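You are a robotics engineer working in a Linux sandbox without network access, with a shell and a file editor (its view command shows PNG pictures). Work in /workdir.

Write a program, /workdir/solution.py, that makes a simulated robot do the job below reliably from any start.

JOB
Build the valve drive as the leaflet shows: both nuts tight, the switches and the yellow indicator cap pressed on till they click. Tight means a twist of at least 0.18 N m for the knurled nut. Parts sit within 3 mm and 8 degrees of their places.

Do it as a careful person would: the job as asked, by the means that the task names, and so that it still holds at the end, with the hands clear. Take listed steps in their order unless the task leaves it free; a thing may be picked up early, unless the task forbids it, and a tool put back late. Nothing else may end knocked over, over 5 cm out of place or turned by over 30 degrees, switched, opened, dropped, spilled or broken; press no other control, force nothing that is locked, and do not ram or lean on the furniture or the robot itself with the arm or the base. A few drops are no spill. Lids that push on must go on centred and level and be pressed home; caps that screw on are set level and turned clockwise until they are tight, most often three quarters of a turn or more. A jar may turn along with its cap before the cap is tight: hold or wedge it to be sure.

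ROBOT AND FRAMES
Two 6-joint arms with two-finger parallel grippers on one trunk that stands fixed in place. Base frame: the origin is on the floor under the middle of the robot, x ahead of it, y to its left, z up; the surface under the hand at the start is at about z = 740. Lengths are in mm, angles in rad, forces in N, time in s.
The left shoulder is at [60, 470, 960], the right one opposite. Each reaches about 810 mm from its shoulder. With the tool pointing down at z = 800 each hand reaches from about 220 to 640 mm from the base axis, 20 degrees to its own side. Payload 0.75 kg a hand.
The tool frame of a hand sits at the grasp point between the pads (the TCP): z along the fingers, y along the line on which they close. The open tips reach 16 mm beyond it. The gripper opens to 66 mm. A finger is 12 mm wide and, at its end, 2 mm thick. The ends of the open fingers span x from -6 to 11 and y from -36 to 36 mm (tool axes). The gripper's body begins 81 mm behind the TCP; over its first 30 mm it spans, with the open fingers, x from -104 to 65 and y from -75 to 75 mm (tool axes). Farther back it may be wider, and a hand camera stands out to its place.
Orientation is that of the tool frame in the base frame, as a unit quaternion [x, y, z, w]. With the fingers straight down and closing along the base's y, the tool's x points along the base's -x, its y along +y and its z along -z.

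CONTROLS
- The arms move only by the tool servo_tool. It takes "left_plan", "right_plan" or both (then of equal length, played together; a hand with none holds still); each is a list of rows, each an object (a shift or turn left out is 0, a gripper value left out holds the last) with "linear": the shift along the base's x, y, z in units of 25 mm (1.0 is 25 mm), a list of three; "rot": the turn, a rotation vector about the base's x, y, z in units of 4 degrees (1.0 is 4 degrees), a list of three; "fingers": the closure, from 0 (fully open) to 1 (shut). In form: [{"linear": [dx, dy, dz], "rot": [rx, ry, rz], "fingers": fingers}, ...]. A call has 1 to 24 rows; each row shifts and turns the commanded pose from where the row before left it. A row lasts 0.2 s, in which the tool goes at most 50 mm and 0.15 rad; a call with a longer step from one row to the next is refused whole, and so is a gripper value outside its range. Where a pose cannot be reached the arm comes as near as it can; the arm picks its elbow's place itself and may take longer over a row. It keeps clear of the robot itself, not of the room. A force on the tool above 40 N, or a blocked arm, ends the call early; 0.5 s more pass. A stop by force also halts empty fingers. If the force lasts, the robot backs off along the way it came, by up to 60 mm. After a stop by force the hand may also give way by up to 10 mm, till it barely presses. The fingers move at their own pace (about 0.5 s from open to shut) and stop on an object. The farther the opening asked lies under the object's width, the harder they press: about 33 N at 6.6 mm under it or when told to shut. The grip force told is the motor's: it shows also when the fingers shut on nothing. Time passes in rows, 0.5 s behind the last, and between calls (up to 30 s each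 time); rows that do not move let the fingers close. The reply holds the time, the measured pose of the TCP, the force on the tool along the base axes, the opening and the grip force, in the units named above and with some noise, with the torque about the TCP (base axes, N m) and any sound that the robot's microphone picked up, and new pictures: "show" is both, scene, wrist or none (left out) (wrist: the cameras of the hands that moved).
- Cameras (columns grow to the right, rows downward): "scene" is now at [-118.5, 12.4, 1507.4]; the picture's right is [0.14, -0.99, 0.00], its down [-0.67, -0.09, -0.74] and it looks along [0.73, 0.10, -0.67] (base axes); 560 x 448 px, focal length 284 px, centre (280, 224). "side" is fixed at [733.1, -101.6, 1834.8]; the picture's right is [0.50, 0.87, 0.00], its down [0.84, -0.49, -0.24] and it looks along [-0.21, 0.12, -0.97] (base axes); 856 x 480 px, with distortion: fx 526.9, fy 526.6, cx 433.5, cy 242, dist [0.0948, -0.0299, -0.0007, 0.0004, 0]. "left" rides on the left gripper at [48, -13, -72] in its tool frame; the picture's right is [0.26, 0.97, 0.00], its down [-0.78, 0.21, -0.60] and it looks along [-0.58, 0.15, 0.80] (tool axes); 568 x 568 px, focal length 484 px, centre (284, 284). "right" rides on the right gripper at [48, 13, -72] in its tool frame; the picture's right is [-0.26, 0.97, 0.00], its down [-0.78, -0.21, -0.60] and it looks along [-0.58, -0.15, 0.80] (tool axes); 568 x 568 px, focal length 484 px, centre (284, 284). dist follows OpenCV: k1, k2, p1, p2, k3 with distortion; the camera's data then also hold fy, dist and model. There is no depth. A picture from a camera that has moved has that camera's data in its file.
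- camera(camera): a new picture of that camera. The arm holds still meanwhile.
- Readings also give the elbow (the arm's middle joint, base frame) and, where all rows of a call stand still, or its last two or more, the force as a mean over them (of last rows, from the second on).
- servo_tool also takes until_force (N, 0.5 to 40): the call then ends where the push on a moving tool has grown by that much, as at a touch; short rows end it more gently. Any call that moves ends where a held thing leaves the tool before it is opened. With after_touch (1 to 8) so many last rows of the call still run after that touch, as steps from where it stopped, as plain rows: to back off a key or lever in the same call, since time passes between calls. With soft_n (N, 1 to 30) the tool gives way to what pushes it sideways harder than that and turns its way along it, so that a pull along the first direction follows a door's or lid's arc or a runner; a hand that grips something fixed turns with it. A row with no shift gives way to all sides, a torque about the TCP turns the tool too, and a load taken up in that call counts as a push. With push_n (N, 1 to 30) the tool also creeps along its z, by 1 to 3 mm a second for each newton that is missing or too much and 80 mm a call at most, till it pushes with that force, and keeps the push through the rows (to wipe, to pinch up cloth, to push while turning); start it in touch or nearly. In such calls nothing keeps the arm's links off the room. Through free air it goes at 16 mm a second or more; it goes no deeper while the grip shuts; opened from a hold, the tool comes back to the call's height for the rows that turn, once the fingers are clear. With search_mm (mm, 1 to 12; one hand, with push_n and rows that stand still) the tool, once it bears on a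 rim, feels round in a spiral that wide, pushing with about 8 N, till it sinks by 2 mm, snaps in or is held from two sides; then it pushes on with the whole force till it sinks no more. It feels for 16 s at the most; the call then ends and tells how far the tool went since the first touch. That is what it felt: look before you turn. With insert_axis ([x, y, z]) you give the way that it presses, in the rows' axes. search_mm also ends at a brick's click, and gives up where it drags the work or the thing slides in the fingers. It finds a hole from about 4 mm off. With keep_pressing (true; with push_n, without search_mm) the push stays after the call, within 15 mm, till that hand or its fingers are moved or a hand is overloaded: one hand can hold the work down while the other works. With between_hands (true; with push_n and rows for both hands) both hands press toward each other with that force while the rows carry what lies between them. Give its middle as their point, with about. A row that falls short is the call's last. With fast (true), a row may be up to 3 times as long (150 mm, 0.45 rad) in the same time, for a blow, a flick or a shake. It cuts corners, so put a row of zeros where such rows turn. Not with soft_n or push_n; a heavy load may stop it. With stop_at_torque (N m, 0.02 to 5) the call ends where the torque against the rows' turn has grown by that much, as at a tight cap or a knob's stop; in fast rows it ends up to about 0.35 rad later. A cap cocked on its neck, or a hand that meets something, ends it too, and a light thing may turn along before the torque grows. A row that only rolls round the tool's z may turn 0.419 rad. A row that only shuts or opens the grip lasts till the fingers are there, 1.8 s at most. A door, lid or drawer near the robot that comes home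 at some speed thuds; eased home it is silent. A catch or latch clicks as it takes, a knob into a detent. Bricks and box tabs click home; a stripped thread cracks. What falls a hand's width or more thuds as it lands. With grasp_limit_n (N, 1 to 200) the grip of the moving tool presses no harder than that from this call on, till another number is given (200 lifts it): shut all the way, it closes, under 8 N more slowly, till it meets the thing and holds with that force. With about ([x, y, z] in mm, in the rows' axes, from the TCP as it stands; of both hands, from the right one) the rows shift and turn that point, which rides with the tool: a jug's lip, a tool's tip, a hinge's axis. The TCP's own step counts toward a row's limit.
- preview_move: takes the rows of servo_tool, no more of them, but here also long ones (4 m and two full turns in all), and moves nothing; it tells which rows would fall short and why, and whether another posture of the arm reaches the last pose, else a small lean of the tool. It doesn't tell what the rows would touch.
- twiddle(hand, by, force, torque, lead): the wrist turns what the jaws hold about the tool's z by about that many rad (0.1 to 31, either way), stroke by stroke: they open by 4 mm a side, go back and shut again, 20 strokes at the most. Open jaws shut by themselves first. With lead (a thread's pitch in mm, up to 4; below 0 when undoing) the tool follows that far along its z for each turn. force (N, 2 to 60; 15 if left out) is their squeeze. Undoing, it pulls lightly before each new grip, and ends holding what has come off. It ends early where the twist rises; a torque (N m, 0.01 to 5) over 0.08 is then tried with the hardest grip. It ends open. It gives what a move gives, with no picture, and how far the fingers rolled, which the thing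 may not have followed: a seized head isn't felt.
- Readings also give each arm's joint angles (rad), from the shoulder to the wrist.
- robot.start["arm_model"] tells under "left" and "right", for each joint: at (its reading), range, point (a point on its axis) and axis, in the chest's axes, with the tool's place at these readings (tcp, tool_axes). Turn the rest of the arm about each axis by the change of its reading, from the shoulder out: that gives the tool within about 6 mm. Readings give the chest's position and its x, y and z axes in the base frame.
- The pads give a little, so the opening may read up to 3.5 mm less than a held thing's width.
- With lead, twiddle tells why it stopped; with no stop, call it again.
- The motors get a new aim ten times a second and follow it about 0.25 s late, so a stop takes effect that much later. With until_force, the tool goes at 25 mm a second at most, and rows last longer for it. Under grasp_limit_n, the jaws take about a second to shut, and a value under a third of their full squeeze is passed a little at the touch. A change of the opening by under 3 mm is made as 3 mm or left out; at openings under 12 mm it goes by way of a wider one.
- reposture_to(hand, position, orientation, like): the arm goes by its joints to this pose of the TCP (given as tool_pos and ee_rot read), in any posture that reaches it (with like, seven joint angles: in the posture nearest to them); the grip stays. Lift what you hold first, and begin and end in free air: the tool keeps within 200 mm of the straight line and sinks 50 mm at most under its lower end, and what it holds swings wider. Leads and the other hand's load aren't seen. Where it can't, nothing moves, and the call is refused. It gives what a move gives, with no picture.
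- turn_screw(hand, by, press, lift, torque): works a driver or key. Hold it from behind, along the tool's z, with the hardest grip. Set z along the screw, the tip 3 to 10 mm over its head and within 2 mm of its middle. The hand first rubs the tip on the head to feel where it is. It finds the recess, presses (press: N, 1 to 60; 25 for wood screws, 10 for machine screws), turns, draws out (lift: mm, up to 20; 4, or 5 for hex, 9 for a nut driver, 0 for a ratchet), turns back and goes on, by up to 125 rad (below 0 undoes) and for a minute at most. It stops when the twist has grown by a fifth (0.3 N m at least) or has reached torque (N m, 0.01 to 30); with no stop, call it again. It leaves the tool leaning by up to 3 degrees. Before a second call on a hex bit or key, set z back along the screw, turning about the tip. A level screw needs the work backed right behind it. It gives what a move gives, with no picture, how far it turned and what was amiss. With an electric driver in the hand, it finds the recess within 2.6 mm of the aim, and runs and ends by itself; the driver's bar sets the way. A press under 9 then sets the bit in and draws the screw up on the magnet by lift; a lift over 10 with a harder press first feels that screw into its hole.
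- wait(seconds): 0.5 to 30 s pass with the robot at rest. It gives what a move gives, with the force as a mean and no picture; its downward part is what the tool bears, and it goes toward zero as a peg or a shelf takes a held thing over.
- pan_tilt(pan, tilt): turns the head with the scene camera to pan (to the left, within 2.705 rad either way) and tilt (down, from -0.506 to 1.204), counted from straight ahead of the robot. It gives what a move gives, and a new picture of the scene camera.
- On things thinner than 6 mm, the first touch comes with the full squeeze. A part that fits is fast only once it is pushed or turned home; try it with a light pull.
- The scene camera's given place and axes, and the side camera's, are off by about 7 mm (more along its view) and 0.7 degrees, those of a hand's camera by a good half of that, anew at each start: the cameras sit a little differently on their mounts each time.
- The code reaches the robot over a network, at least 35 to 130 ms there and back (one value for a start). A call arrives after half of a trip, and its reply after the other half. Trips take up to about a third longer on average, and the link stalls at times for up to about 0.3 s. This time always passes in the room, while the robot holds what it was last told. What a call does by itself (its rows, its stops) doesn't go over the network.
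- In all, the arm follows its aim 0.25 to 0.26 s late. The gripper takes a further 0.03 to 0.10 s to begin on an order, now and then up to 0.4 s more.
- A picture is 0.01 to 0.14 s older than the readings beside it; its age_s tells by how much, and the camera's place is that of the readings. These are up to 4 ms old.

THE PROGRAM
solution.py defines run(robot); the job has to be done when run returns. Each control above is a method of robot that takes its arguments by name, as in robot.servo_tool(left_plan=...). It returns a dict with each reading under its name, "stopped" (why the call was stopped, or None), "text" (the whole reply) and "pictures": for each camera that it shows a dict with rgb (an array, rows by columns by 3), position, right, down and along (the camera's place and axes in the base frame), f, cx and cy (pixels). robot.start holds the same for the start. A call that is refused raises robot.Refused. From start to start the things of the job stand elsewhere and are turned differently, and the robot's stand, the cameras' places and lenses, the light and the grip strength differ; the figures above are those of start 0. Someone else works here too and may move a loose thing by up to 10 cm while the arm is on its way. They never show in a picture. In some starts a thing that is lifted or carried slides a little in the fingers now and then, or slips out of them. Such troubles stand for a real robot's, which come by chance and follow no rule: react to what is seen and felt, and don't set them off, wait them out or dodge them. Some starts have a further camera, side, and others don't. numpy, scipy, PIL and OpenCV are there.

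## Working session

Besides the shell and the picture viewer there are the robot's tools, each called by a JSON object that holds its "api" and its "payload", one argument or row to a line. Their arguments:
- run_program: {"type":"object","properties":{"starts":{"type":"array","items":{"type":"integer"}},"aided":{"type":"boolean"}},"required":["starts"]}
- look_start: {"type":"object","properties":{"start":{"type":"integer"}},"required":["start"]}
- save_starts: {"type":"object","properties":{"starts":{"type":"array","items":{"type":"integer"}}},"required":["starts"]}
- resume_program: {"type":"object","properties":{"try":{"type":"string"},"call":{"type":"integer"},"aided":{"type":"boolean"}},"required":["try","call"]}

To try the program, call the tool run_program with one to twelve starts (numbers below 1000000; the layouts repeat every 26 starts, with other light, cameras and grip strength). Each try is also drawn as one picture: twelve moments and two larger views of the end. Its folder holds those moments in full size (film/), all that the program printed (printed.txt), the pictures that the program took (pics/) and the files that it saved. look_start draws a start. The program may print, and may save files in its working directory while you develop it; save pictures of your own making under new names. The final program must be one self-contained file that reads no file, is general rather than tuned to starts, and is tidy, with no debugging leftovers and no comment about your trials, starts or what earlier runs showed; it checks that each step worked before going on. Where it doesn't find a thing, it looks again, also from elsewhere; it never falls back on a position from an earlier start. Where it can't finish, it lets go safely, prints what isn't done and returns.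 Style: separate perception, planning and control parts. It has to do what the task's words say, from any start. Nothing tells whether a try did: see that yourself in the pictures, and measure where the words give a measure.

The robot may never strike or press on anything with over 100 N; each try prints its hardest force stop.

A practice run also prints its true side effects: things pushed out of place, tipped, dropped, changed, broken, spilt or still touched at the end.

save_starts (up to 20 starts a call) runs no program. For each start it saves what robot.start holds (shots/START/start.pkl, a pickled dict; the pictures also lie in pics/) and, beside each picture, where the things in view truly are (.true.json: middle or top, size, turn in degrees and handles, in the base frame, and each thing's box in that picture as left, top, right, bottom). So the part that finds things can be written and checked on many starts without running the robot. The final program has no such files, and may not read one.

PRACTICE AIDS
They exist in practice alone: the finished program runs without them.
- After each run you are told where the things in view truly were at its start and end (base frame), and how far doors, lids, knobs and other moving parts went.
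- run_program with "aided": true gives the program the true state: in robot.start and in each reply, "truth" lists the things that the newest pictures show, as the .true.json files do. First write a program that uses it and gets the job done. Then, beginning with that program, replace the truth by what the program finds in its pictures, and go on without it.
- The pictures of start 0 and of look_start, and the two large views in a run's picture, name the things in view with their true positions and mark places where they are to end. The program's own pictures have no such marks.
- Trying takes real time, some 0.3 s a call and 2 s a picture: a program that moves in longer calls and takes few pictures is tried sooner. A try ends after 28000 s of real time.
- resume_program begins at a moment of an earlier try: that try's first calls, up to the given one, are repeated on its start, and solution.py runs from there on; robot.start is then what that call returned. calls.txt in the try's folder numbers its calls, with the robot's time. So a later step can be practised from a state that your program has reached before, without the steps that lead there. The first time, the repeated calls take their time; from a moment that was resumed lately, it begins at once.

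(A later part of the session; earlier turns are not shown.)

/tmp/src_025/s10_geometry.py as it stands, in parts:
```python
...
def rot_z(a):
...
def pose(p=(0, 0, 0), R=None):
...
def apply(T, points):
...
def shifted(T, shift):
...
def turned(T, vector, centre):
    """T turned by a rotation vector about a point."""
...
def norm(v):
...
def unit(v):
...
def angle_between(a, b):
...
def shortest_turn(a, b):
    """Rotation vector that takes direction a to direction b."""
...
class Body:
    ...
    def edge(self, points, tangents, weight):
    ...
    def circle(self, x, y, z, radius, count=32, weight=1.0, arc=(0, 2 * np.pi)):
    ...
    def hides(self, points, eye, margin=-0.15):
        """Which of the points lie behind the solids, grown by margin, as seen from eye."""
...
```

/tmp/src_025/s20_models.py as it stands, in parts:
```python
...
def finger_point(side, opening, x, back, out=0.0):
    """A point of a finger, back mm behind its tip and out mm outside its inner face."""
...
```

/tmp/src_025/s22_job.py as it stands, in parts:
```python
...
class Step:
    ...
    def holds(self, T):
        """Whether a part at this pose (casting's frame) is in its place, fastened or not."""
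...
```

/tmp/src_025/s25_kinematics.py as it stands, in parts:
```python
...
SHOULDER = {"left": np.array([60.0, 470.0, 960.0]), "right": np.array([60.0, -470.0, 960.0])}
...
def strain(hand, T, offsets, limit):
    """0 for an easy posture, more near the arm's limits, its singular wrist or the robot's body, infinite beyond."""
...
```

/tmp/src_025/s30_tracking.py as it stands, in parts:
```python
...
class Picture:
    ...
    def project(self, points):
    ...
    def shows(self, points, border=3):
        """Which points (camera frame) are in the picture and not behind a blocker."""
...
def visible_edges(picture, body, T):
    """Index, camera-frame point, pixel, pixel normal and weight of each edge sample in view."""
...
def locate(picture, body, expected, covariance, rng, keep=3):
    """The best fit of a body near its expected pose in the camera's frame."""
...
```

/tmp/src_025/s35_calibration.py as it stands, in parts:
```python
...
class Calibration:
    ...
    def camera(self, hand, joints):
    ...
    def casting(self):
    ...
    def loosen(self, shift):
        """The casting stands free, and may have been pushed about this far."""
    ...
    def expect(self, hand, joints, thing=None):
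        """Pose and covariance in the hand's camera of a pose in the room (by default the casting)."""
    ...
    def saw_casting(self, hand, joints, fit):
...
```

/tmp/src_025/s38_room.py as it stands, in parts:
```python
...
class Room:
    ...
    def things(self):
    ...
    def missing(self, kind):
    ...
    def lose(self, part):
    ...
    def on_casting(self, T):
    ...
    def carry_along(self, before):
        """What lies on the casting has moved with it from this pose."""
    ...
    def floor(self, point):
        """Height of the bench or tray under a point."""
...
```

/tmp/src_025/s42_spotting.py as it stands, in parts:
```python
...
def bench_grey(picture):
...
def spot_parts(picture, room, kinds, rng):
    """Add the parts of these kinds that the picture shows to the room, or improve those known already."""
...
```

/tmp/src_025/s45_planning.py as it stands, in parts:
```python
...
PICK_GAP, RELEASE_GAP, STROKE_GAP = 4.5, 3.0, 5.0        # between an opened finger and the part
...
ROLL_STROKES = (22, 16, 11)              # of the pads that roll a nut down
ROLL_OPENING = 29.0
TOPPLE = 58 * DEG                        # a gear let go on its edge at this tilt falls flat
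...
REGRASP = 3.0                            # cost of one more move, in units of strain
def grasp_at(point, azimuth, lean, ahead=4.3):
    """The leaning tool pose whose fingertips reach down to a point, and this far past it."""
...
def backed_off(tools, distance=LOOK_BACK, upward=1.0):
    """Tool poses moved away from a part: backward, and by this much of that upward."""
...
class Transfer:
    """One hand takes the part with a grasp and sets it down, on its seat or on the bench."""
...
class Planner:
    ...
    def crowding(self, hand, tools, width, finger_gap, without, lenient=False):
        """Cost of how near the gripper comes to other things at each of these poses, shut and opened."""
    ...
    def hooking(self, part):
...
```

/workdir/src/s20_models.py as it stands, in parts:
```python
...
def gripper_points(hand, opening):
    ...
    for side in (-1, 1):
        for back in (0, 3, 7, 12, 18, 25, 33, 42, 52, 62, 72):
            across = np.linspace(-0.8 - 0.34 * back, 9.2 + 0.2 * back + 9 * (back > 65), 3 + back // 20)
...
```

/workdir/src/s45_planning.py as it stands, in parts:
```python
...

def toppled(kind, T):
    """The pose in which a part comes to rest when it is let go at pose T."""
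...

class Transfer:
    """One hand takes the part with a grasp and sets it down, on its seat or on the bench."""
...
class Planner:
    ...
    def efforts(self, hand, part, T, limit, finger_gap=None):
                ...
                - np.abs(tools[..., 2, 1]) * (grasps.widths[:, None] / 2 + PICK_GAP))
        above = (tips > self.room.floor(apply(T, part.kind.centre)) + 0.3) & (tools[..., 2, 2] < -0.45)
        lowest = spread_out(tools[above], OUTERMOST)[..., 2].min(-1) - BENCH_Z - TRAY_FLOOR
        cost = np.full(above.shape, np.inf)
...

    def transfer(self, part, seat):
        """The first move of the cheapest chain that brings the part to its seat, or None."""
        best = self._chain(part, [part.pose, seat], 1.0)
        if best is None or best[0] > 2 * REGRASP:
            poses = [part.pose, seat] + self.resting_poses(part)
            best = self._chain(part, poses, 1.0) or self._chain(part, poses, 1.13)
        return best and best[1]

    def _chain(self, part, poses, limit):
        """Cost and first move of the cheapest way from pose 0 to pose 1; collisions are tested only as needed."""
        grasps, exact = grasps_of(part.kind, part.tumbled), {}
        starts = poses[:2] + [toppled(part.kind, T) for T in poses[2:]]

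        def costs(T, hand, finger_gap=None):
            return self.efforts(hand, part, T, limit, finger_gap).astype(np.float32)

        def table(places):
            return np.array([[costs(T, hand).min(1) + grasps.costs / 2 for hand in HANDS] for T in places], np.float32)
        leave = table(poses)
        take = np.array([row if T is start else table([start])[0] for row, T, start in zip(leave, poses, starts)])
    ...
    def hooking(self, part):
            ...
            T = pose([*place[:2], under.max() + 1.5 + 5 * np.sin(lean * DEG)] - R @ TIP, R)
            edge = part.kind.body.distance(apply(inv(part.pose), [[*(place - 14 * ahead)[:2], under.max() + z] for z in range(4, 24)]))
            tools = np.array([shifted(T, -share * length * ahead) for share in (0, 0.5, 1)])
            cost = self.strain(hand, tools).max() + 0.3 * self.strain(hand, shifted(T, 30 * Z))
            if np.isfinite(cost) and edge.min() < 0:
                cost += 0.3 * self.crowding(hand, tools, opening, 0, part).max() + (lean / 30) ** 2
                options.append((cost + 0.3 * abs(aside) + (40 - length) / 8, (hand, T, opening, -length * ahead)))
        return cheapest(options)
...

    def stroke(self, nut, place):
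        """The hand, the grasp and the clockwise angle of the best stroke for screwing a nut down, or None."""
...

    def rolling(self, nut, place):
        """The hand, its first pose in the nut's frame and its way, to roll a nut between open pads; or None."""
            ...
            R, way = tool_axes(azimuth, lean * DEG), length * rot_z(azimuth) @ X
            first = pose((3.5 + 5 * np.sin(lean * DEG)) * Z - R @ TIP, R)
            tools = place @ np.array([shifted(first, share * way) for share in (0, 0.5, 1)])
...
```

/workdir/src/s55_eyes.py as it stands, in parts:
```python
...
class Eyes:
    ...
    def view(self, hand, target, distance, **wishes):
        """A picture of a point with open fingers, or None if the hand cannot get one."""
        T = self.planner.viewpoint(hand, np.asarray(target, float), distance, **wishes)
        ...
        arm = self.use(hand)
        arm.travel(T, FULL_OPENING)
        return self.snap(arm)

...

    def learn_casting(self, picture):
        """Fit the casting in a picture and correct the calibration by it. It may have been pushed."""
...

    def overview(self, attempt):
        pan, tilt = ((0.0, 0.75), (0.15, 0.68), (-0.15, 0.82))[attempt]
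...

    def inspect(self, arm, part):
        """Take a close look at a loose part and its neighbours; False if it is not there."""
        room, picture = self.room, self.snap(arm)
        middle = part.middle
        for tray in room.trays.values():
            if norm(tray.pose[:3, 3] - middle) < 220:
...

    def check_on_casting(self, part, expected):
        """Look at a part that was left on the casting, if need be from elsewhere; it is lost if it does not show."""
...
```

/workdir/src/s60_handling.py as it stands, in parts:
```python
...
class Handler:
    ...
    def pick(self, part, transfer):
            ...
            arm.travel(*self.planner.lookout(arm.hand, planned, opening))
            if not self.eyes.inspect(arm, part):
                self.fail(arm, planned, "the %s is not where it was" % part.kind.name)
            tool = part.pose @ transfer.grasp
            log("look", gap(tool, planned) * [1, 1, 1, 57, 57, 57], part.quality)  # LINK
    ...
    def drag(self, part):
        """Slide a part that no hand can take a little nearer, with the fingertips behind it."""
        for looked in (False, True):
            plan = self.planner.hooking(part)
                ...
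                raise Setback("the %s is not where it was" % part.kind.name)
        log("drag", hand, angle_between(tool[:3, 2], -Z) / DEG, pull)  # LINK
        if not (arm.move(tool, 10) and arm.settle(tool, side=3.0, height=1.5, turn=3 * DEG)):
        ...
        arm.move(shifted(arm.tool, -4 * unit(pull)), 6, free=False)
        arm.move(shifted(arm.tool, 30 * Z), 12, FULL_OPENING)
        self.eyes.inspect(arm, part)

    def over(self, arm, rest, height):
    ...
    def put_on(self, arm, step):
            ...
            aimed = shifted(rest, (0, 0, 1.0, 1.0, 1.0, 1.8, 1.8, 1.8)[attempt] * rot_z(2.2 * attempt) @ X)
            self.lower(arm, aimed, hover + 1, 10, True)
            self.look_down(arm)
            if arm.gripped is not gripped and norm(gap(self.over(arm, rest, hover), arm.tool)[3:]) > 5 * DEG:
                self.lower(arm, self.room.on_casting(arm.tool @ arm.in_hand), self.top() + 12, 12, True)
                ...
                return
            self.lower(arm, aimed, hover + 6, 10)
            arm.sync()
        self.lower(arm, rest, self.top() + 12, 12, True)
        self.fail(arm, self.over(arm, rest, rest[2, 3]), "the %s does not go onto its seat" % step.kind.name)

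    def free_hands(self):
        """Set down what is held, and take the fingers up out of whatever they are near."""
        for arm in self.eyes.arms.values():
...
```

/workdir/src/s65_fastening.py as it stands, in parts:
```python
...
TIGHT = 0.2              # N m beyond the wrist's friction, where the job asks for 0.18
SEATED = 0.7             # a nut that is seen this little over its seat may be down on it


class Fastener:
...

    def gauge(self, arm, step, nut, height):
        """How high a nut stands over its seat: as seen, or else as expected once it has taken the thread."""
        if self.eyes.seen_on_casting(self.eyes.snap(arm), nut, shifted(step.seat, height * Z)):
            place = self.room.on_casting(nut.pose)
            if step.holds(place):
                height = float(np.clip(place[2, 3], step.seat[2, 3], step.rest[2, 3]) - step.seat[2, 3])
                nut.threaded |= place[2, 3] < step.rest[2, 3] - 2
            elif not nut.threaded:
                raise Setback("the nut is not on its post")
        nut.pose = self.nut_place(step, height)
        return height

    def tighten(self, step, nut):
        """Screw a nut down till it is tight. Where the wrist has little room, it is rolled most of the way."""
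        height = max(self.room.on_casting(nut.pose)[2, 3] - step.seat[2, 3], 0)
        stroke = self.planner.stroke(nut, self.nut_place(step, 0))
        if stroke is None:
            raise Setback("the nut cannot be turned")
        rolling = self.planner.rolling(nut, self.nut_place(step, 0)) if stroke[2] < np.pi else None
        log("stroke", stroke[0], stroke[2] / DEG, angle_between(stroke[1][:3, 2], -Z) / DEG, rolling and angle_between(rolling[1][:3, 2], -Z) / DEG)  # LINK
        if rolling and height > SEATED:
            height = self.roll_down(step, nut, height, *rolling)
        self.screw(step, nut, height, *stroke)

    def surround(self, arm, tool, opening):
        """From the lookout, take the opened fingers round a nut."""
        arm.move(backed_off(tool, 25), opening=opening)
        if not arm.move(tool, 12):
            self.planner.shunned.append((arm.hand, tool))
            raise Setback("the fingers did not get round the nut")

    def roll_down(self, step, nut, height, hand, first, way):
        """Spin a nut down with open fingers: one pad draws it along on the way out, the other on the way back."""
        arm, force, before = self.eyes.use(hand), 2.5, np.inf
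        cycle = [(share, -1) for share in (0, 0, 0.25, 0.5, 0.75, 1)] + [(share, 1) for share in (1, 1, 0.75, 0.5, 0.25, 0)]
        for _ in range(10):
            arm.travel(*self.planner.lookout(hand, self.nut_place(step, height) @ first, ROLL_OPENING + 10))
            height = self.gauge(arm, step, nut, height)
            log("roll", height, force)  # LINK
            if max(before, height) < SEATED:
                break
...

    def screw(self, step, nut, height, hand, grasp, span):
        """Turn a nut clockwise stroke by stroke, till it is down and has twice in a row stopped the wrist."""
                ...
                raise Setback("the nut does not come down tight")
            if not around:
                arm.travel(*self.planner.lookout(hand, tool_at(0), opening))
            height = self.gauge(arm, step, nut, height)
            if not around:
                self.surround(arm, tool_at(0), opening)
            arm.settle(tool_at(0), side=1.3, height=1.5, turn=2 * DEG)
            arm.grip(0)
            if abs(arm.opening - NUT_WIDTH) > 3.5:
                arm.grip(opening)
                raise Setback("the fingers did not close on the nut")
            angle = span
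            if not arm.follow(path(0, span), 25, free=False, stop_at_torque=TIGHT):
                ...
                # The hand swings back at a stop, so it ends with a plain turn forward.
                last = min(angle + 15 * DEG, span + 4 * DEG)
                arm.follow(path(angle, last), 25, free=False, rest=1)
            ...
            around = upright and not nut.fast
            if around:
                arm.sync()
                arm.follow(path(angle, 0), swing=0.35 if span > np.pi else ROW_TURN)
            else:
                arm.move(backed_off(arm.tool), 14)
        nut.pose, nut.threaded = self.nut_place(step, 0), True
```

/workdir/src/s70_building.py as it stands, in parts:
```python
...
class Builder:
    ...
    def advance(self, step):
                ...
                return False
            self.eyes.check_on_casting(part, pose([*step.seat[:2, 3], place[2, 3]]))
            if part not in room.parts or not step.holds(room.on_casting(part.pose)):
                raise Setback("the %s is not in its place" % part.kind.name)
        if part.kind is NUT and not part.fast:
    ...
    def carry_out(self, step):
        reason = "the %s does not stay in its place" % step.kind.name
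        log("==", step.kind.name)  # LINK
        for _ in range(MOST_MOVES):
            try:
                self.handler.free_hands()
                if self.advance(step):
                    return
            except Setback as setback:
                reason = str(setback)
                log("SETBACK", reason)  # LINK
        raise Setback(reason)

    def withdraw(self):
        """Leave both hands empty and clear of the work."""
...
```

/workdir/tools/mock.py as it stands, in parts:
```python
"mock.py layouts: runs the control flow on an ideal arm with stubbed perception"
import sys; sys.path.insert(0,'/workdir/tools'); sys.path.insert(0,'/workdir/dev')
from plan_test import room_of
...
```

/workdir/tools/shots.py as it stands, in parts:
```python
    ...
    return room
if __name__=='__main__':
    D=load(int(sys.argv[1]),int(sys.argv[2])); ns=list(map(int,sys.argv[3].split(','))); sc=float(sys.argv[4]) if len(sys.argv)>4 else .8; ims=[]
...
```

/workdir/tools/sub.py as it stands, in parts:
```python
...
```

```bash
cd /workdir; cat > /tmp/e1.py <<'EOF'
import sys; sys.path.insert(0,'/workdir/tools')
from sub import *
# fingers
between('s20','        for back in (0, 3, 7, 12, 18, 25','    rail = ','''        for back in (0, 3, 7, 12, 18, 24, 30, 36, 43, 50, 57, 64, 72):
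            front, width, thick = 9.2 + 0.33 * back, 10 + 0.67 * back, 1.6 + 0.34 * back
            fingers += [finger_point(side, opening, front, back, out) for out in np.linspace(0, thick, 2 + back // 20)]
            fingers += [finger_point(side, opening, front - width * share ** 1.4, back, out)
                        for share in np.linspace(0, 1, 3 + back // 24)[1:] for out in (0, thick)]
''')
# floor
sub('s45','''        above = (tips > self.room.floor(apply(T, part.kind.centre)) + 0.3) & (tools[..., 2, 2] < -0.45)
''','''        floor = min(self.room.floor(apply(T, part.kind.centre)), apply(T, part.corners)[:, 2].min() + 0.5)
        above = (tips > floor + 0.3) & (tools[..., 2, 2] < -0.45)
''')
between('s45','def toppled(kind, T):','class Transfer','''def laid_flat(kind, T):
    """Pose T turned about the part's lowest corner till it lies level; the plate turns about its length only."""
    corners = apply(T, kind.body.corners())
    up = unit(Z - T[2, 0] * T[:3, 0]) if kind is TOP_PLATE else Z
    return turned(T, shortest_turn(T[:3, 2], up), corners[np.argmin(corners[:, 2])])


def toppled(kind, T):
    """The pose in which a part comes to rest when it is let go at pose T."""
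    falls = kind in GEARS and abs(angle_between(T[:3, 2], Z) - TOPPLE) < DEG
    return laid_flat(kind, T) if falls or (kind is TOP_PLATE and abs(T[2, 1]) > DEG) else T


''')
between('s45','    def transfer(self, part, seat):','    def _chain','''    def transfer(self, part, seat):
        """The first move of the cheapest chain that brings the part to its seat, or None."""
        move, actual = self._first_move(part, seat), part.pose
        if move is None and 2 * DEG < angle_between(actual[:3, 2], Z) < 16 * DEG:
            # A part that is propped up on one side can be gripped as if it lay flat.
            part.pose = laid_flat(part.kind, actual)
            move, tilt = self._first_move(part, seat), inv(part.pose) @ actual
            part.pose = actual
            move = move and Transfer(move.hand, move.width, inv(tilt) @ move.grasp, move.goal @ tilt, move.seated)
        return move

    def _first_move(self, part, seat):
        best = self._chain(part, [part.pose, seat], 1.0)
        if best is None or best[0] > 2 * REGRASP:
            poses = [part.pose, seat] + self.resting_poses(part)
            best = self._chain(part, poses, 1.0) or self._chain(part, poses, 1.13)
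        return best and best[1]

''')
sub('s45','''            edge = part.kind.body.distance(apply(inv(part.pose), [[*(place - 14 * ahead)[:2], under.max() + z] for z in range(4, 24)]))
''','''            heights = np.arange(4, 24)
            behind = np.r_[(place - 14 * ahead)[:2], under.max()] + heights[:, None] * Z
            catch = heights[part.kind.body.distance(apply(inv(part.pose), behind)) < 0]
''')
sub('s45','''            if np.isfinite(cost) and edge.min() < 0:
                cost += 0.3 * self.crowding(hand, tools, opening, 0, part).max() + (lean / 30) ** 2
''','''            if np.isfinite(cost) and len(catch):
                cost += 0.3 * self.crowding(hand, tools, opening, 0, part).max() + (lean / 30) ** 2
                cost += 1.5 * max(7 - catch.max(), 0)
''')
# strokes
between('s45','    def stroke(self, nut, place):','    def rolling','''    def stroke(self, nut, place, longest=300 * DEG):
        """The hand, the grasp and the clockwise angle of the best stroke for screwing a nut down, or None."""
        count, best = 120, (0.0, None)
        most = round(longest / (2 * np.pi) * count)
        for hand, lean in itertools.product(HANDS, range(0, 69, 4)):
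            grasp = grasp_at((4.0 if lean < 14 else 5.0) * Z, 0, lean * DEG)
            grasps = np.array([pose(R=rot_z(-2 * np.pi * i / count)) for i in range(count)]) @ grasp
            cost = self.strain(hand, place @ grasps)
            easy = cost < 2.4
            if min(easy.sum(), most) * (1 - lean / 130) <= best[0]:
                continue
            cost[~easy] = np.inf
            cost[easy] += 3 * self.crowding(hand, place @ grasps[easy], NUT_WIDTH, STROKE_GAP, nut)
            for first in np.flatnonzero(cost < 3):
                run = np.roll(cost, -first)[:most]
                length = int(np.argmax(np.r_[run > 3, True]))
                merit = (length - 1) * (1 - lean / 130) / (1 + 0.3 * run[:length].mean() + 0.15 * run[:length].max())
                if length > 4 and merit > best[0]:
                    best = merit, (hand, grasps[first], 2 * np.pi * (length - 1) / count)
        return best[1]

''')
sub('s45',"first = pose((3.5 + 5 * np.sin(lean * DEG)) * Z - R @ TIP, R)","first = pose((6 + 5 * np.sin(lean * DEG)) * Z - R @ TIP, R)")
# eyes
sub('s55','''        """A picture of a point with open fingers, or None if the hand cannot get one."""''','''        """A picture of a point, with the fingers open unless they hold a part; None if the hand cannot get one."""''')
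sub('s55',"        arm.travel(T, FULL_OPENING)\n","        arm.travel(T, None if arm.held else FULL_OPENING)\n")
between('s55','    def learn_casting','    def overview','''    def learn_casting(self, picture, pushes=(0, 8)):
        """Fit the casting in a picture and correct the calibration by it. It may have been pushed this far."""
        view, before = self.around(picture), self.calibration.casting()
        for pushed in pushes:
            trial = copy.deepcopy(self.calibration)
            trial.loosen(pushed)
            expected, covariance = trial.expect(picture.hand, picture.joints)
            fit = locate(view, self.room.assembly, expected, 1.5 * covariance, self.rng)
            needs = ((0.72, 70),) if pushed else ((0.55, 30), (0.72, 12))
            good = any(fit.agreement > agreement and fit.support > support for agreement, support in needs)
            log("casting", pushed, good, fit.agreement, fit.support, (picture.camera[:3, :3] @ gap(fit.pose, expected).reshape(2, 3).T).T.ravel() * [1, 1, 1, 57, 57, 57])  # LINK
            if good:
                self.calibration.loosen(pushed)
                self.calibration.saw_casting(picture.hand, picture.joints, fit)
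                picture.camera = self.calibration.camera(picture.hand, picture.joints)
                self.room.carry_along(before)
            if good or fit.support < 25 * fit.agreement:
                break
        return good

    def relocate_casting(self, hand=None):
        """Look at the whole casting from above, since it may have been pushed."""
        centre = self.calibration.casting()[:3, 3] + 50 * Z
        hand = hand or min(HANDS, key=lambda hand: norm(self.arms[hand].tool[:3, 3] - centre))
        for distance, turn in ((250, 0), (300, 25), (300, -25)):
            picture = self.view(hand, centre, distance, lean=5 * DEG, turn=turn * DEG, lowest=BENCH_Z + 160)
            if picture and self.learn_casting(picture, (4, 18)):
                return

''')
between('s55','    def check_on_casting',None,'''    def check_on_casting(self, part, step):
        """Whether a part that was left on the casting is seen in its place; it is lost if it does not show at all."""
        expected = pose([*step.seat[:2, 3], self.room.on_casting(part.pose)[2, 3]])
        for arm in self.arms.values():
            if (norm(apply(arm.tool, TIP) - part.middle) < 90 and self.seen_on_casting(self.snap(arm), part, expected)
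                    and step.holds(self.room.on_casting(part.pose))):
                return True
        self.relocate_casting()
        middle = apply(self.calibration.casting() @ expected, part.kind.centre)
        for hand, turn in itertools.product(sorted(HANDS, key=lambda hand: norm(middle - SHOULDER[hand])), (25, -25)):
            picture = self.view(hand, middle, 190, lean=10 * DEG, turn=turn * DEG, lowest=BENCH_Z + 110)
            if picture and self.seen_on_casting(picture, part, expected):
                return step.holds(self.room.on_casting(part.pose))
        self.room.lose(part)
        return False
''')
sub('s55','''    def inspect(self, arm, part):
        """Take a close look at a loose part and its neighbours; False if it is not there."""
        room, picture = self.room, self.snap(arm)
        middle = part.middle
''','''    def examine(self, part):
        """Look at a loose part from above; False if it is not there."""
        for hand in sorted(HANDS, key=lambda hand: norm(part.middle - SHOULDER[hand])):
            picture = self.view(hand, part.middle, 190 + part.kind.radius)
            if picture:
                return self.inspect(picture, part)
        return True

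    def inspect(self, picture, part):
        """Fit a loose part and its neighbours in a close picture; False if it is not there."""
        room, middle = self.room, part.middle
''')
sub('s60','self.eyes.inspect(arm, part):\n                self.fail','self.eyes.inspect(self.eyes.snap(arm), part):\n                self.fail')
sub('s60','''goal)
        self.eyes.inspect(arm, part)
''','''goal)
        self.eyes.inspect(self.eyes.snap(arm), part)
''')
between('s60','        for looked in (False, True):','        log("drag"','''        if not self.eyes.examine(part):
            raise Setback("the %s is not where it was" % part.kind.name)
        plan = self.planner.hooking(part)
        if plan is None:
            self.room.lose(part)
            raise Setback("no hand can bring the %s to its seat" % part.kind.name)
        hand, tool, opening, pull = plan
        arm = self.eyes.use(hand)
        arm.travel(shifted(tool, 30 * Z), opening)
''')
sub('s60','''        arm.move(shifted(arm.tool, 30 * Z), 12, FULL_OPENING)
        self.eyes.inspect(arm, part)
''','''        arm.move(shifted(arm.tool, 30 * Z), 12)
        self.room.lose(part)             # it has turned and tilted on its way, so it has to be found anew
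''')
sub('s60','''            self.lower(arm, aimed, hover + 1, 10, True)
            self.look_down(arm)
''','''            self.lower(arm, aimed, hover + 1, 10, True)
            in_view = self.look_down(arm)
''')
sub('s60','''            self.lower(arm, aimed, hover + 6, 10)
            arm.sync()
''','''            self.lower(arm, aimed, hover + 6, 10)
            arm.sync()
            if not in_view:
                self.lower(arm, rest, self.top() + 12, 12, True)
                self.eyes.relocate_casting(arm.hand)
                rest, gripped = self.bring_over(arm, step), arm.gripped
''')
sub('s70','''            self.eyes.check_on_casting(part, pose([*step.seat[:2, 3], place[2, 3]]))
            if part not in room.parts or not step.holds(room.on_casting(part.pose)):
''','''            if not self.eyes.check_on_casting(part, step):
''')
sub('s70','''        reason = "the %s does not stay in its place" % step.kind.name
''','''        reason, upset = "the %s does not stay in its place" % step.kind.name, False
''')
sub('s70','''                self.handler.free_hands()
                if self.advance(step):
                    return
            except Setback as setback:
                reason = str(setback)
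''','''                self.handler.free_hands()
                if upset:
                    upset = False
                    self.eyes.relocate_casting()
                if self.advance(step):
                    return
            except Setback as setback:
                reason, upset = str(setback), True
''')
between('s65','    def gauge','    def screw','''    def gauge(self, arm, step, nut, height):
        """How high a nut stands over its seat, and whether it is seen where it was expected."""
        seen = self.eyes.seen_on_casting(self.eyes.snap(arm), nut, shifted(step.seat, height * Z))
        place = self.room.on_casting(nut.pose)
        if seen and step.holds(place):
            height = float(np.clip(place[2, 3], step.seat[2, 3], step.rest[2, 3]) - step.seat[2, 3])
            nut.threaded |= place[2, 3] < step.rest[2, 3] - 2
        nut.pose = self.nut_place(step, height)
        return height, seen and step.holds(place) and norm(place[:2, 3] - step.seat[:2, 3]) < 1.8

    def look_at(self, arm, step, nut, height, grasp, opening):
        """Gauge a nut from behind a grasp. If it is not where it was expected, the casting has been pushed."""
        for relocated in (False, True):
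            arm.travel(*self.planner.lookout(arm.hand, self.nut_place(step, height) @ grasp, opening))
            height, as_expected = self.gauge(arm, step, nut, height)
            if as_expected or relocated:
                break
            self.eyes.relocate_casting(arm.hand)
        if not (as_expected or nut.threaded or self.eyes.check_on_casting(nut, step)):
            raise Setback("the nut is not on its post")
        if not (as_expected or nut.threaded):
            arm.travel(*self.planner.lookout(arm.hand, self.nut_place(step, height) @ grasp, opening))
        return height

    def tighten(self, step, nut):
        """Screw a nut down till it is tight. Where the wrist has little room, it is rolled most of the way."""
        height = max(self.room.on_casting(nut.pose)[2, 3] - step.seat[2, 3], 0)
        stroke = self.planner.stroke(nut, self.nut_place(step, 0))
        if stroke is None:
            raise Setback("the nut cannot be turned")
        rolling = self.planner.rolling(nut, self.nut_place(step, 0)) if stroke[2] < np.pi else None
        log("stroke", stroke[0], stroke[2] / DEG, angle_between(stroke[1][:3, 2], -Z) / DEG, rolling and angle_between(rolling[1][:3, 2], -Z) / DEG)  # LINK
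        if rolling and height > SEATED:
            height = self.roll_down(step, nut, height, *rolling)
        if rolling and height < 2 * SEATED:
            stroke = self.planner.stroke(nut, self.nut_place(step, 0), LAST_STROKE) or stroke
        self.screw(step, nut, height, *stroke)

    def surround(self, arm, tool, opening):
        """From the lookout, take the opened fingers round a nut."""
        arm.move(backed_off(tool, 25), opening=opening)
        if not arm.move(tool, 12) or apply(arm.tool, TIP)[2] > apply(tool, TIP)[2] + 5:
            arm.move(backed_off(tool), 14, free=False)
            self.planner.shunned.append((arm.hand, tool))
            raise Setback("the fingers did not get round the nut")

    def roll_down(self, step, nut, height, hand, first, way):
        """Spin a nut down with open fingers: one pad draws it along on the way out, the other on the way back."""
        def place():
            return self.nut_place(step, max(height - 2.5, 0))
        arm, force, before = self.eyes.use(hand), 2.5, np.inf
        cycle = [(share, -1) for share in (0, 0, 0.25, 0.5, 0.75, 1)] + [(share, 1) for share in (1, 1, 0.75, 0.5, 0.25, 0)]
        gain = 0.5 * THREAD_PITCH * norm(way) / ROLL_STROKES[0]
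        for _ in range(16):
            height = self.look_at(arm, step, nut, height, first, ROLL_OPENING + 10)
            log("roll", height, force)  # LINK
            if max(before, height) < SEATED:
                break
            if before - height < gain and height > SEATED:
                force = min(force + 1.2, 6.0)
            before = height
            self.surround(arm, place() @ first, ROLL_OPENING + 10)
            arm.settle(place() @ first, side=1.3)
            arm.grip(ROLL_OPENING)
            for _ in range(int(np.clip(height / gain + 2, 2, 4))):
                across = place()[:3, :3] @ np.cross(Z, unit(way))
                slack = [(ROLL_OPENING - 25.2) / 2 + 0.07 * share * norm(way) for share, _ in cycle]
                tools = [shifted(place() @ shifted(first, share * way), side * aside * across)
                         for (share, side), aside in zip(cycle, slack)]
                done = arm.rub(2 * tools, 2 * [side * force * across for _, side in cycle])
                height = max(height - gain, 0)
                if not done:
                    log("rub", arm.stopped)  # LINK
                    break
            arm.move(place() @ first, 8, ROLL_OPENING + 10, free=False)
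            arm.move(backed_off(arm.tool), 14, free=False)
            arm.synced = False
            self.calibration.loosen(1.0)
        return height

''')
sub('s65','''            if not around:
                arm.travel(*self.planner.lookout(hand, tool_at(0), opening))
            height = self.gauge(arm, step, nut, height)
            if not around:
                self.surround(arm, tool_at(0), opening)
''','''            if around:
                height = self.gauge(arm, step, nut, height)[0]
            else:
                height = self.look_at(arm, step, nut, height, grasp, opening)
                self.surround(arm, tool_at(0), opening)
''')
sub('s65','last = min(angle + 15 * DEG, span + 4 * DEG)','last = min(angle + 15 * DEG, span + 4 * DEG * upright)')
sub('s65','''            arm.grip(opening)
            self.calibration.loosen(0.5)
''','''            arm.grip(opening)
            self.calibration.loosen(0.5 if upright else 1.0)
''')
sub('s65','''may be down on it
''','''may be down on it
LAST_STROKE = 45 * DEG   # enough to tighten a nut that has been rolled down
''')
EOF
python3 /tmp/e1.py; sed -n 1,12p tools/plan_test.py | cut -c1-220; sed -n 1,4p tools/mock.py | cut -c1-200; grep -n "inspect\|def snap\|relocate\|check_on" tools/mock.py | cut -c1-200
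```

```text
import sys,time; sys.path.insert(0,'/workdir/src'); sys.path.insert(0,'/workdir/tools')
from s45_planning import *
import json,glob
def things(s):
    th={}
    for f in glob.glob(f'/workdir/shots/{s}/pics/*.true.json'):
        for t in json.load(open(f))['things']: th[(t['name'],tuple(t['centre']))]=t
    return list(th.values())
NAMES={'drive motor':MOTOR,'small gear':GEARS[0],'medium gear':GEARS[1],'large gear':GEARS[2],'output wheel':WHEEL,'top plate':TOP_PLATE,'spacer sleeve':SLEEVE,'knurled nut':NUT,'limit switch':SWITCH,'indicator cap':CAP}
def room_of(s):
    import pickle,os
    f='/tmp/room%d.pkl'%s
"mock.py layouts: runs the control flow on an ideal arm with stubbed perception"
import sys; sys.path.insert(0,'/workdir/tools'); sys.path.insert(0,'/workdir/dev')
from plan_test import room_of
from rig import *
32:        return s.reply(stopped,'snap' if any(x.function=='push_home' for x in __import__('inspect').stack(0)) else None)
43:    E=B.eyes; E.survey=lambda:[E.park(a) for a in B.arms.values()]; E.snap=lambda arm:None; E.inspect=lambda a,p:True; E.check_hold=lambda a,p:True; E.learn_casting=lambda p:True; E.find=lambda k:F
```

```bash
cd /workdir; cat > /tmp/e2.py <<'EOF'
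import sys; sys.path.insert(0,'/workdir/tools')
from sub import *
between('s65','    def look_at','    def tighten','''    def look_at(self, arm, step, nut, height, grasp, opening):
        """Gauge a nut from behind a grasp. If it is not where it was expected, the casting may have been pushed."""
        for looked_again in (False, True):
            self.eyes.use(arm.hand)
            arm.travel(*self.planner.lookout(arm.hand, self.nut_place(step, height) @ grasp, opening))
            height, as_expected = self.gauge(arm, step, nut, height)
            if as_expected or looked_again:
                break
            if nut.threaded:
                self.eyes.relocate_casting(arm.hand)
            elif not self.eyes.check_on_casting(nut, step):
                raise Setback("the nut is not on its post")
        return height

''')
EOF
python3 /tmp/e2.py; sed -n 43,46p tools/mock.py | cut -c180-900; cat > /tmp/q.py <<'EOF'
import sys; sys.path.insert(0,'/workdir/tools')
from st import *
import collections
D=load(25,3)
sh=[s for s in D['shots'] if s.get('tag')][0]
print(sh.keys()); print(sh['tag'],sh['stack']); print([t for t in sh['truth'] if 'motor' in t['name']][:1]); print([t['name'] for t in sh['truth']])
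for r in (23,24,25):
  for D in load(r):
    c=collections.Counter(x for s in D['shots'] for x in s['stack'] if x in('scan','inspect'))
    print(r,D['start'],c['scan'],c['inspect'],sum(bool(s.get('tag')) for s in D['shots']),end=' | ')
EOF
python3 /tmp/q.py; cat dev/viz.py | grep "^def"; sed -n 1,40p dev/exp_drop.py | cut -c1-170 | tail -22
```

```text
 E.find=lambda k:False



dict_keys(['h', 'tag', 'stack', 'n', 'shot', 'joints', 'opening', 'truth', 'cal', 'held', 'in_hand', 'parts', 'fitted', 'trays', 'leaflet', 'file', 'start', 'D'])
drop motor ['snap', 'drops', 'run', '<module>', '_run_code', '_run_module_as_main']
[{'name': 'drive motor', 'centre': [477.0, 128.0, 783.0], 'size': [28.0, 28.0, 29.0], 'yaw': 22.0, 'tilt': 27, 'foot_top_z': [762.0, 804.0]}]
['valve drive casting', 'drive motor', 'small gear', 'medium gear', 'large gear', 'output wheel', 'top plate', 'spacer sleeve', 'switch cam', 'spacer sleeve', 'switch cam', 'knurled nut', 'limit switch', 'knurled nut', 'limit switch', 'indicator cap']
23 10 12 18 0 | 23 14 165 16 0 | 23 18 10 25 0 | 23 2 7 27 0 | 23 22 12 11 0 | 23 23 262 19 0 | 23 4 19 24 0 | 23 5 24 7 0 | 24 0 5 1 0 | 24 10 5 1 0 | 24 14 5 3 0 | 24 17 5 1 0 | 24 18 3 2 0 | 24 22 3 1 0 | 24 23 3 1 0 | 24 4 5 1 0 | 24 5 3 1 0 | 25 0 7 11 33 | 25 16 9 12 25 | 25 3 9 14 38 | 25 30 8 15 0 | 25 31 19 16 0 | 25 34 13 16 0 | 25 37 83 9 0 | 25 40 19 32 0 | 25 43 32 14 0 | 25 44 45 9 0 | 25 51 13 17 0 | 25 7 9 14 30 | def overlay(pic,items,scale=1.5,crop=None,gamma=.6,text=None):
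def sheet(ims,cols,out='/tmp/m.png'):
def bundle(build,dims,free,views,prior_w=None,rounds=3,verbose=True):
def plot(x,Y,title='',w=640,h=220,lim=None,bars=None):
                if not parts: continue
                part=parts[0]; tr=B.planner.transfer(part,room.calibration.casting()@step.rest)
                if not tr: continue
                log('==',step.kind.name); arm=B.handler.pick(part,tr)
                a=arm.joints; goal=tr.goal@tr.grasp; b=arm.joints_for(shifted(goal,(BENCH_Z+125-tr.goal[2,3])*Z)) 
                s=rng.choice([0.05,0.3,0.55,1.0]); T=arm.calibration.tool(arm.hand,a+s*(b-a))
                for up in (0,20,40,60,90):
                    if room.clearance(apply(shifted(T,up*Z),arm.skin(arm.opening)),part).min()>12: break
                arm.travel(shifted(T,up*Z)); at=part.middle; arm.held=None; room.parts.remove(part)
                arm.grip(arm.width+14); arm.grip(66); robot.tag='drop '+step.kind.name; B.eyes.snap(arm)
                name=[k for k,v in {'drive motor':[MOTOR],'small gear':GEARS[:1],'medium gear':GEARS[1:2],'large gear':GEARS[2:],'output wheel':[WHEEL],'spacer sleeve':[S
                B.eyes.view(arm.hand,np.r_[at[:2],BENCH_Z],310,lowest=BENCH_Z+130)
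                known=[p.middle for p in room.parts]+DONE
                new=[t for t in robot.now if t['name']==name and all(norm(np.subtract(t['centre'],k))>9 for k in known)]
                log('dropped',s,at,[(t['centre'],t['tilt']) for t in new])
                if new:
                    c=np.array(min(new,key=lambda t:norm(np.subtract(t['centre'],at)))['centre'],float); DONE.append(c)
                    B.eyes.view(arm.hand,c,150,lean=15*DEG,turn=.4,lowest=max(BENCH_Z+45,c[2]+35))
                    ghost=Thing(Body().cylinder(0,0,step.kind.radius+3,0,max(step.kind.height*.6,c[2]-BENCH_Z+12),0),pose([*c[:2],BENCH_Z])); ghost.kind=None; GH.append(g
                    room.things=lambda f=Room.things: f(room)+GH
                robot.tag=''
            except Setback as s: log('SETBACK',str(s))
```

```bash
cd /workdir; cat > tools/bench.py <<'EOF'
"bench.py SET: spotting on logged pictures against the truth (sets: scan, drop, close)"
import sys; sys.path.insert(0,'/workdir/tools')
from st import *
from shots import room_at
import multiprocessing,collections
cv2.setNumThreads(1)
def cases(which):
    f='/tmp/cases_%s.pkl'%which
    if os.path.exists(f): return pickle.load(open(f,'rb'))
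    out=[]
    for r in range(23,60):
        for D in load(r):
            S=D.get('final') or D['marks'][max(D['marks'])]
            L=[s for s in D['shots'] if 'file' in s and s['truth'] and s['leaflet'] is not None]
            if which=='scan':
                L=[s for s in L if 'scan' in s['stack'] and not s.get('tag')]; L=L[:6]+L[6::max(1,len(L)//5)]
            elif which=='drop': L=[s for s in L if s.get('tag') and 'view' in s['stack']]
            else: L=[s for s in L if ('inspect' in s['stack'] or 'pick' in s['stack']) and s['held'] is None and not s.get('tag')][:16]
            for s in L:
                s=dict(s); s.pop('D'); s['run']=r; s['edge']=S.get('edge'); s['grey']=np.median(S['greys'][s['h']],0); out.append(s)
    pickle.dump(out,open(f,'wb')); return out
def setup(sh):
    room=room_at(sh); p=pic_of(sh); p.grey=sh['grey']
    room.edge=sh['edge'] if sh['edge'] is not None else pose([min(T[0,3] for T in sh['trays'].values())-250,0,740])
    return room,p
def truths(sh,room):
    out=[]
    for t in sh['truth'] if isinstance(sh['truth'],list) else sh['truth']['things']:
        k=NAMES.get(t['name'])
        if k is None or 'centre' not in t: continue
        c=np.array(t['centre'],float); l=apply(inv(room.calibration.casting()),c)
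        if any(s.kind.name.split()[-1]==k.name.split()[-1] and norm(l-s.seat[:3,3]-s.kind.height/2*Z)<7 for s in room.fitted): continue
        out.append((k,c,t.get('tilt',0)))
    return out
def same(a,b): return a is b or (a in CAMS and b in CAMS)
def one(a):
    i,sh=a; room,p=setup(sh); room.parts=[]; t0=time.process_time(); T=truths(sh,room); rows=[]
    kinds=[k for k in KINDS if room.missing(k)>0]
    if sh.get('tag'):
        kinds=[BYNAME[sh['tag'][5:]]]; room.missing=lambda k:3; room.lost[kinds[0]]=np.zeros(3)
    spot_parts(p,room,kinds,np.random.default_rng(0)); used=set()
    for k,c,tilt in T:
        if not any(same(k,x) for x in kinds): continue
        near=[q for q in room.parts if same(q.kind,k) and norm(q.middle-c)<25]
        pts=c+(k.radius*(.5 if k is TOP_PLATE else 1))*np.array([[1,0,0],[-1,0,0],[0,1,0],[0,-1,0],[0,0,0]])
        vis=p.shows(apply(inv(p.camera),pts),8).all() and norm(c-p.camera[:3,3])<420
        for th in room.things():
            if th.kind is None and th not in room.trays.values(): vis=vis and not th.body.hides(apply(inv(th.pose),pts+3*Z),apply(inv(th.pose),p.camera[:3,3])).sum()>1
        if near:
            q=min(near,key=lambda q:norm(q.middle-c)); used.add(id(q)); e=norm(q.middle-c); dt=angle_between(q.pose[:3,2],Z)/DEG
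            dt=min(abs(dt-tilt),abs(180-dt-tilt) if k.reversible else 999)
            rows.append((i,q.kind.name,'ok' if e<4.5+(k is TOP_PLATE) and dt<10 else 'off',q.quality,e,c,q.pose,tilt))
        elif vis and not(sh.get('tag') and k in CAMS and any(q.kind in CAMS for q in room.parts)): rows.append((i,k.name,'miss',0,0,c,None,tilt))
    rows+=[(i,q.kind.name,'false',q.quality,0,q.middle,q.pose,0) for q in room.parts if id(q) not in used]
    return rows,time.process_time()-t0
def show(which,rows,half=55,cols=8,size=170):
    C=cases(which); ims=[]
    for i,name,what,q,e,c,T,tilt in rows:
        room,p=setup(C[i]); b=inv(p.camera); u=p.project(apply(b,c)); h=max(half,int(1.5*max(BYNAME[name].radius,BYNAME[name].height/2)*p.focal/apply(b,c)[2]))
        im=np.ascontiguousarray((255*(p.rgb[...,::-1]/255.)**.65).astype(np.uint8)); s=size/(2*h)
        im=cv2.warpAffine(im,np.array([[s,0,size/2-s*u[0]],[0,s,size/2-s*u[1]]]),(size,size))
        if T is not None:
            for x in visible_edges(p,BYNAME[name].body,b@T)[2][::2]: cv2.circle(im,tuple(np.round(size/2+s*(x-u)).astype(int).tolist()),0,(0,0,255),-1)
        cv2.putText(im,'%d %s %s %.2f'%(i,name[:6],what,q),(2,11),0,.36,(255,0,255),1); cv2.putText(im,'e%.0f t%d'%(e,tilt),(2,size-4),0,.36,(255,0,255),1); ims.append(im)
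    sheet(ims,cols)
if __name__=='__main__':
    which=sys.argv[1]; C=cases(which); step=int(sys.argv[2]) if len(sys.argv)>2 else 1
    with multiprocessing.Pool(2) as P: R=P.map(one,list(enumerate(C))[::step],4)
    rows=[r for x,_ in R for r in x]; pickle.dump(rows,open('/tmp/rows_%s.pkl'%which,'wb'))
    print(len(R),'pictures, cpu %.1f each'%np.mean([t for _,t in R]))
    for k in KINDS:
        g=lambda w:[r[3] for r in rows if r[1]==k.name and r[2]==w]
        print('%-13s ok %3d (q10 %.2f) miss %3d off %2d %s false %2d %s'%(k.name,len(g('ok')),np.percentile(g('ok') or [0],10),len(g('miss')),len(g('off')),np.round(sorted(g('off'))[-3:],2),len(g('false')),np.round(sorted(g('false'))[-3:],2)))
EOF
time python3 tools/bench.py scan
```

```text
Traceback (most recent call last):
  File "/workdir/tools/bench.py", line 67, in <module>
    which=sys.argv[1]; C=cases(which); step=int(sys.argv[2]) if len(sys.argv)>2 else 1
                         ~~~~~^^^^^^^
  File "/workdir/tools/bench.py", line 13, in cases
    S=D.get('final') or D['marks'][max(D['marks'])]
                        ~^^^^^^^^^
KeyError: 'marks'

real	0m2.268s
user	0m2.252s
sys	0m0.200s
```

```bash
cd /workdir; python3 - <<'EOF'
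import sys; sys.path.insert(0,'/workdir/tools')
from sub import *
sub('/workdir/tools/bench.py',"S=D.get('final') or D['marks'][max(D['marks'])]","S=D.get('final') or (D['marks'][max(D['marks'])] if 'marks' in D else {})")
sub('/workdir/tools/bench.py',"s['grey']=np.median(S['greys'][s['h']],0)","s['grey']=np.median(S['greys'][s['h']] if S else [bench_grey(pic_of(x)) for x in [x for x in D['shots'] if x['h']==s['h'] and 'file' in x][1:6]],0)")
EOF
time python3 tools/bench.py scan
```

```text
231 pictures, cpu 2.6 each
motor         ok   9 (q10 0.80) miss   0 off 35 [0.9 0.9 0.9] false  5 [0.7 0.7 0.7]
white gear    ok   7 (q10 0.80) miss   5 off 37 [1. 1. 1.] false 11 [0.9 1.  1. ]
yellow gear   ok  12 (q10 0.68) miss   0 off 40 [0.9 1.  1. ] false  1 [0.7]
red gear      ok  11 (q10 0.65) miss   1 off 39 [0.8 0.8 0.9] false  0 []
output wheel  ok   6 (q10 0.74) miss   1 off 42 [0.9 0.9 0.9] false  1 [0.6]
sleeve        ok  24 (q10 0.77) miss   1 off 86 [0.9 0.9 0.9] false  0 []
top plate     ok  30 (q10 0.64) miss   0 off 35 [0.9 0.9 0.9] false  0 []
nut           ok  37 (q10 0.68) miss   1 off 89 [1. 1. 1.] false  0 []
switch        ok  18 (q10 0.68) miss  47 off 64 [0.9 0.9 0.9] false 20 [0.6 0.6 0.7]
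green cam     ok  23 (q10 0.79) miss   3 off 59 [0.9 0.9 0.9] false  0 []
orange cam    ok  27 (q10 0.73) miss   0 off 51 [0.9 0.9 0.9] false  0 []
indicator cap ok  26 (q10 0.69) miss   7 off 55 [0.9 0.9 0.9] false  0 []
real	5m20.582s
user	10m13.553s
sys	0m4.493s
```

```bash
cd /workdir; cat > /tmp/q.py <<'EOF'
import sys; sys.path.insert(0,'/workdir/tools')
from bench import *
C=cases('scan'); rows=pickle.load(open('/tmp/rows_scan.pkl','rb')); by=collections.defaultdict(list); kd=collections.defaultdict(list)
for i,name,what,q,e,c,T,tilt in rows:
    if what in('ok','off'):
        d=apply(T,[0,0,BYNAME[name].height/2])-c; by[C[i]['run'],C[i]['start'],C[i]['h']].append(d); kd[name].append(d)
for k,v in list(by.items())[::4]: print(k,len(v),np.median(v,0).round(1),np.std(v,0).round(1))
for k,v in kd.items(): print(k,np.median(v,0).round(1),end='; ')
sh=C[-1]; print([t['centre'] for t in sh['truth'] if 'casting' in t['name']], sh['cal'].casting()[:3,3])
EOF
python3 /tmp/q.py
```

```text
(23, 10, 'left') 21 [7.1 2.5 0.4] [0.4 0.5 0.4]
(23, 18, 'right') 22 [-1.3  6.3  0.5] [1.6 1.2 1.8]
(23, 22, 'right') 25 [10.9  0.3  0. ] [1.9 1.1 3.3]
(23, 4, 'right') 25 [5.5 7.6 0.1] [2.1 1.2 1.6]
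(24, 0, 'left') 6 [ 3.5 -2.9 -0.1] [1.1 1.1 1.6]
(24, 14, 'left') 6 [ 8.8 -6.8  0.1] [0.3 0.6 0.3]
(24, 18, 'right') 9 [-1.3  8.1  0.5] [2.  1.  2.4]
(24, 23, 'left') 5 [-0.4  7.6  0.2] [0.9 0.6 0.2]
(24, 5, 'left') 5 [-6.1  0.8 -0.1] [0.6 0.3 0.2]
(25, 16, 'left') 13 [-0.3  6.   0.2] [0.8 0.4 0.3]
(25, 30, 'right') 14 [ 6.4  7.3 -0. ] [2.  1.3 0.4]
(25, 34, 'left') 27 [ 9.7 -3.4  0.1] [1.4 6.9 1.1]
(25, 40, 'left') 15 [ 8.6 -7.1  0.2] [0.6 0.7 0.3]
(25, 44, 'right') 26 [-0.2  5.9  0.4] [1.4 2.8 1.5]
(25, 7, 'right') 14 [8.7 2.2 0.5] [1.8 0.9 2.2]
white gear [ 1.1 -0.1  0.5]; yellow gear [0.2 1.9 0.5]; red gear [ 0.6 -0.7  0.3]; output wheel [-0.7 -0.7 -0.3]; sleeve [ 0.1  0.5 -0. ]; motor [1.1 0.2 0.5]; top plate [0.5 1.2 0.3]; green cam [0.1 1.1 0.4]; orange cam [2.4 0.8 0.5]; nut [-0.1  1.7  0. ]; switch [ 3.9  0.2 -0.2]; indicator cap [0.2 0.5 0.5]; [[539.0, -65.0, 788.0]] [542. -58. 740.]
```

```bash
cd /workdir; python3 - <<'EOF'
import sys; sys.path.insert(0,'/workdir/tools')
from sub import *
sub('/workdir/tools/bench.py',"c=np.array(t['centre'],float); l=","c=apply(sh['frame'],t['centre']); l=")
sub('/workdir/tools/bench.py',"out.append(s)\n","s['frame']=frame; out.append(s)\n")
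sub('/workdir/tools/bench.py',"            if which=='scan':\n","""            if not L: continue
            first=[s for s in L if 'scan' not in s['stack'] and 'calibrate' not in s['stack']][:1] or L[-1:]; first=first[0]; P=[]
            for n,T in first['parts']:
                m=apply(T,[0,0,BYNAME[n].height/2]); c=[t['centre'] for s in L[:12] for t in s['truth'] if 'centre' in t and t['name'] in NAMES and same(NAMES[t['name']],BYNAME[n])]
                c=min(c,key=lambda c:norm(c-m),default=None)
                if c is not None and norm(c-m)<20: P.append((c,m))
            t=[t['centre'] for t in first['truth'] if 'casting' in t['name']]; P+=[(t[0],first['cal'].casting()[:3,3])]*3 if t else []
            A,Bm=np.array(P).transpose(1,0,2); mid=A.mean(0); F=lambda x:pose(mid+[x[0],x[1],0],rot_z(x[2]/300))@pose(-mid)
            frame=F(least_squares(lambda x:np.r_[(apply(F(x),A)-Bm)[:,:2].ravel(),.2*x[2]],np.zeros(3),loss='soft_l1').x)
            if which=='scan':
""")
EOF
rm /tmp/cases_scan.pkl; cat > /tmp/q.py <<'EOF'
import sys; sys.path.insert(0,'/workdir/tools')
from bench import *
C=cases('scan'); rows=pickle.load(open('/tmp/rows_scan.pkl','rb')); R=[]
for i,name,what,q,e,c,T,tilt in rows:
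    if what!='false': c=apply(C[i]['frame'],c)
    if what in('ok','off'):
        e=norm(apply(T,[0,0,BYNAME[name].height/2])-c); dt=angle_between(T[:3,2],Z)/DEG; what='ok' if e<4.5 and abs(dt-tilt)<10 else 'off'
    R.append((i,name,what,q,e,c,T,tilt))
print(collections.Counter((r[1],r[2]) for r in R if r[2]!='ok'))
rng=np.random.default_rng(1)
def some(f,n): L=[r for r in R if f(r)]; return [L[i] for i in sorted(rng.permutation(len(L))[:n])]
show('scan',some(lambda r:r[1]=='switch' and r[2]=='miss',16)+some(lambda r:r[1]=='switch' and r[2]=='false',8)+some(lambda r:r[1]=='switch' and r[2]=='off',8)+some(lambda r:r[1]!='switch' and r[2]=='false',8)+some(lambda r:r[1]!='switch' and r[2]=='off',8),size=160)
EOF
python3 /tmp/q.py
```

```text
Counter({('switch', 'miss'): 47, ('green cam', 'off'): 22, ('nut', 'off'): 22, ('switch', 'off'): 21, ('switch', 'false'): 20, ('sleeve', 'off'): 20, ('red gear', 'off'): 16, ('indicator cap', 'off'): 14, ('output wheel', 'off'): 14, ('motor', 'off'): 12, ('yellow gear', 'off'): 12, ('white gear', 'false'): 11, ('white gear', 'off'): 11, ('top plate', 'off'): 10, ('orange cam', 'off'): 9, ('indicator cap', 'miss'): 7, ('motor', 'false'): 5, ('white gear', 'miss'): 5, ('green cam', 'miss'): 3, ('nut', 'miss'): 1, ('red gear', 'miss'): 1, ('output wheel', 'false'): 1, ('yellow gear', 'false'): 1, ('output wheel', 'miss'): 1, ('sleeve', 'miss'): 1})
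```

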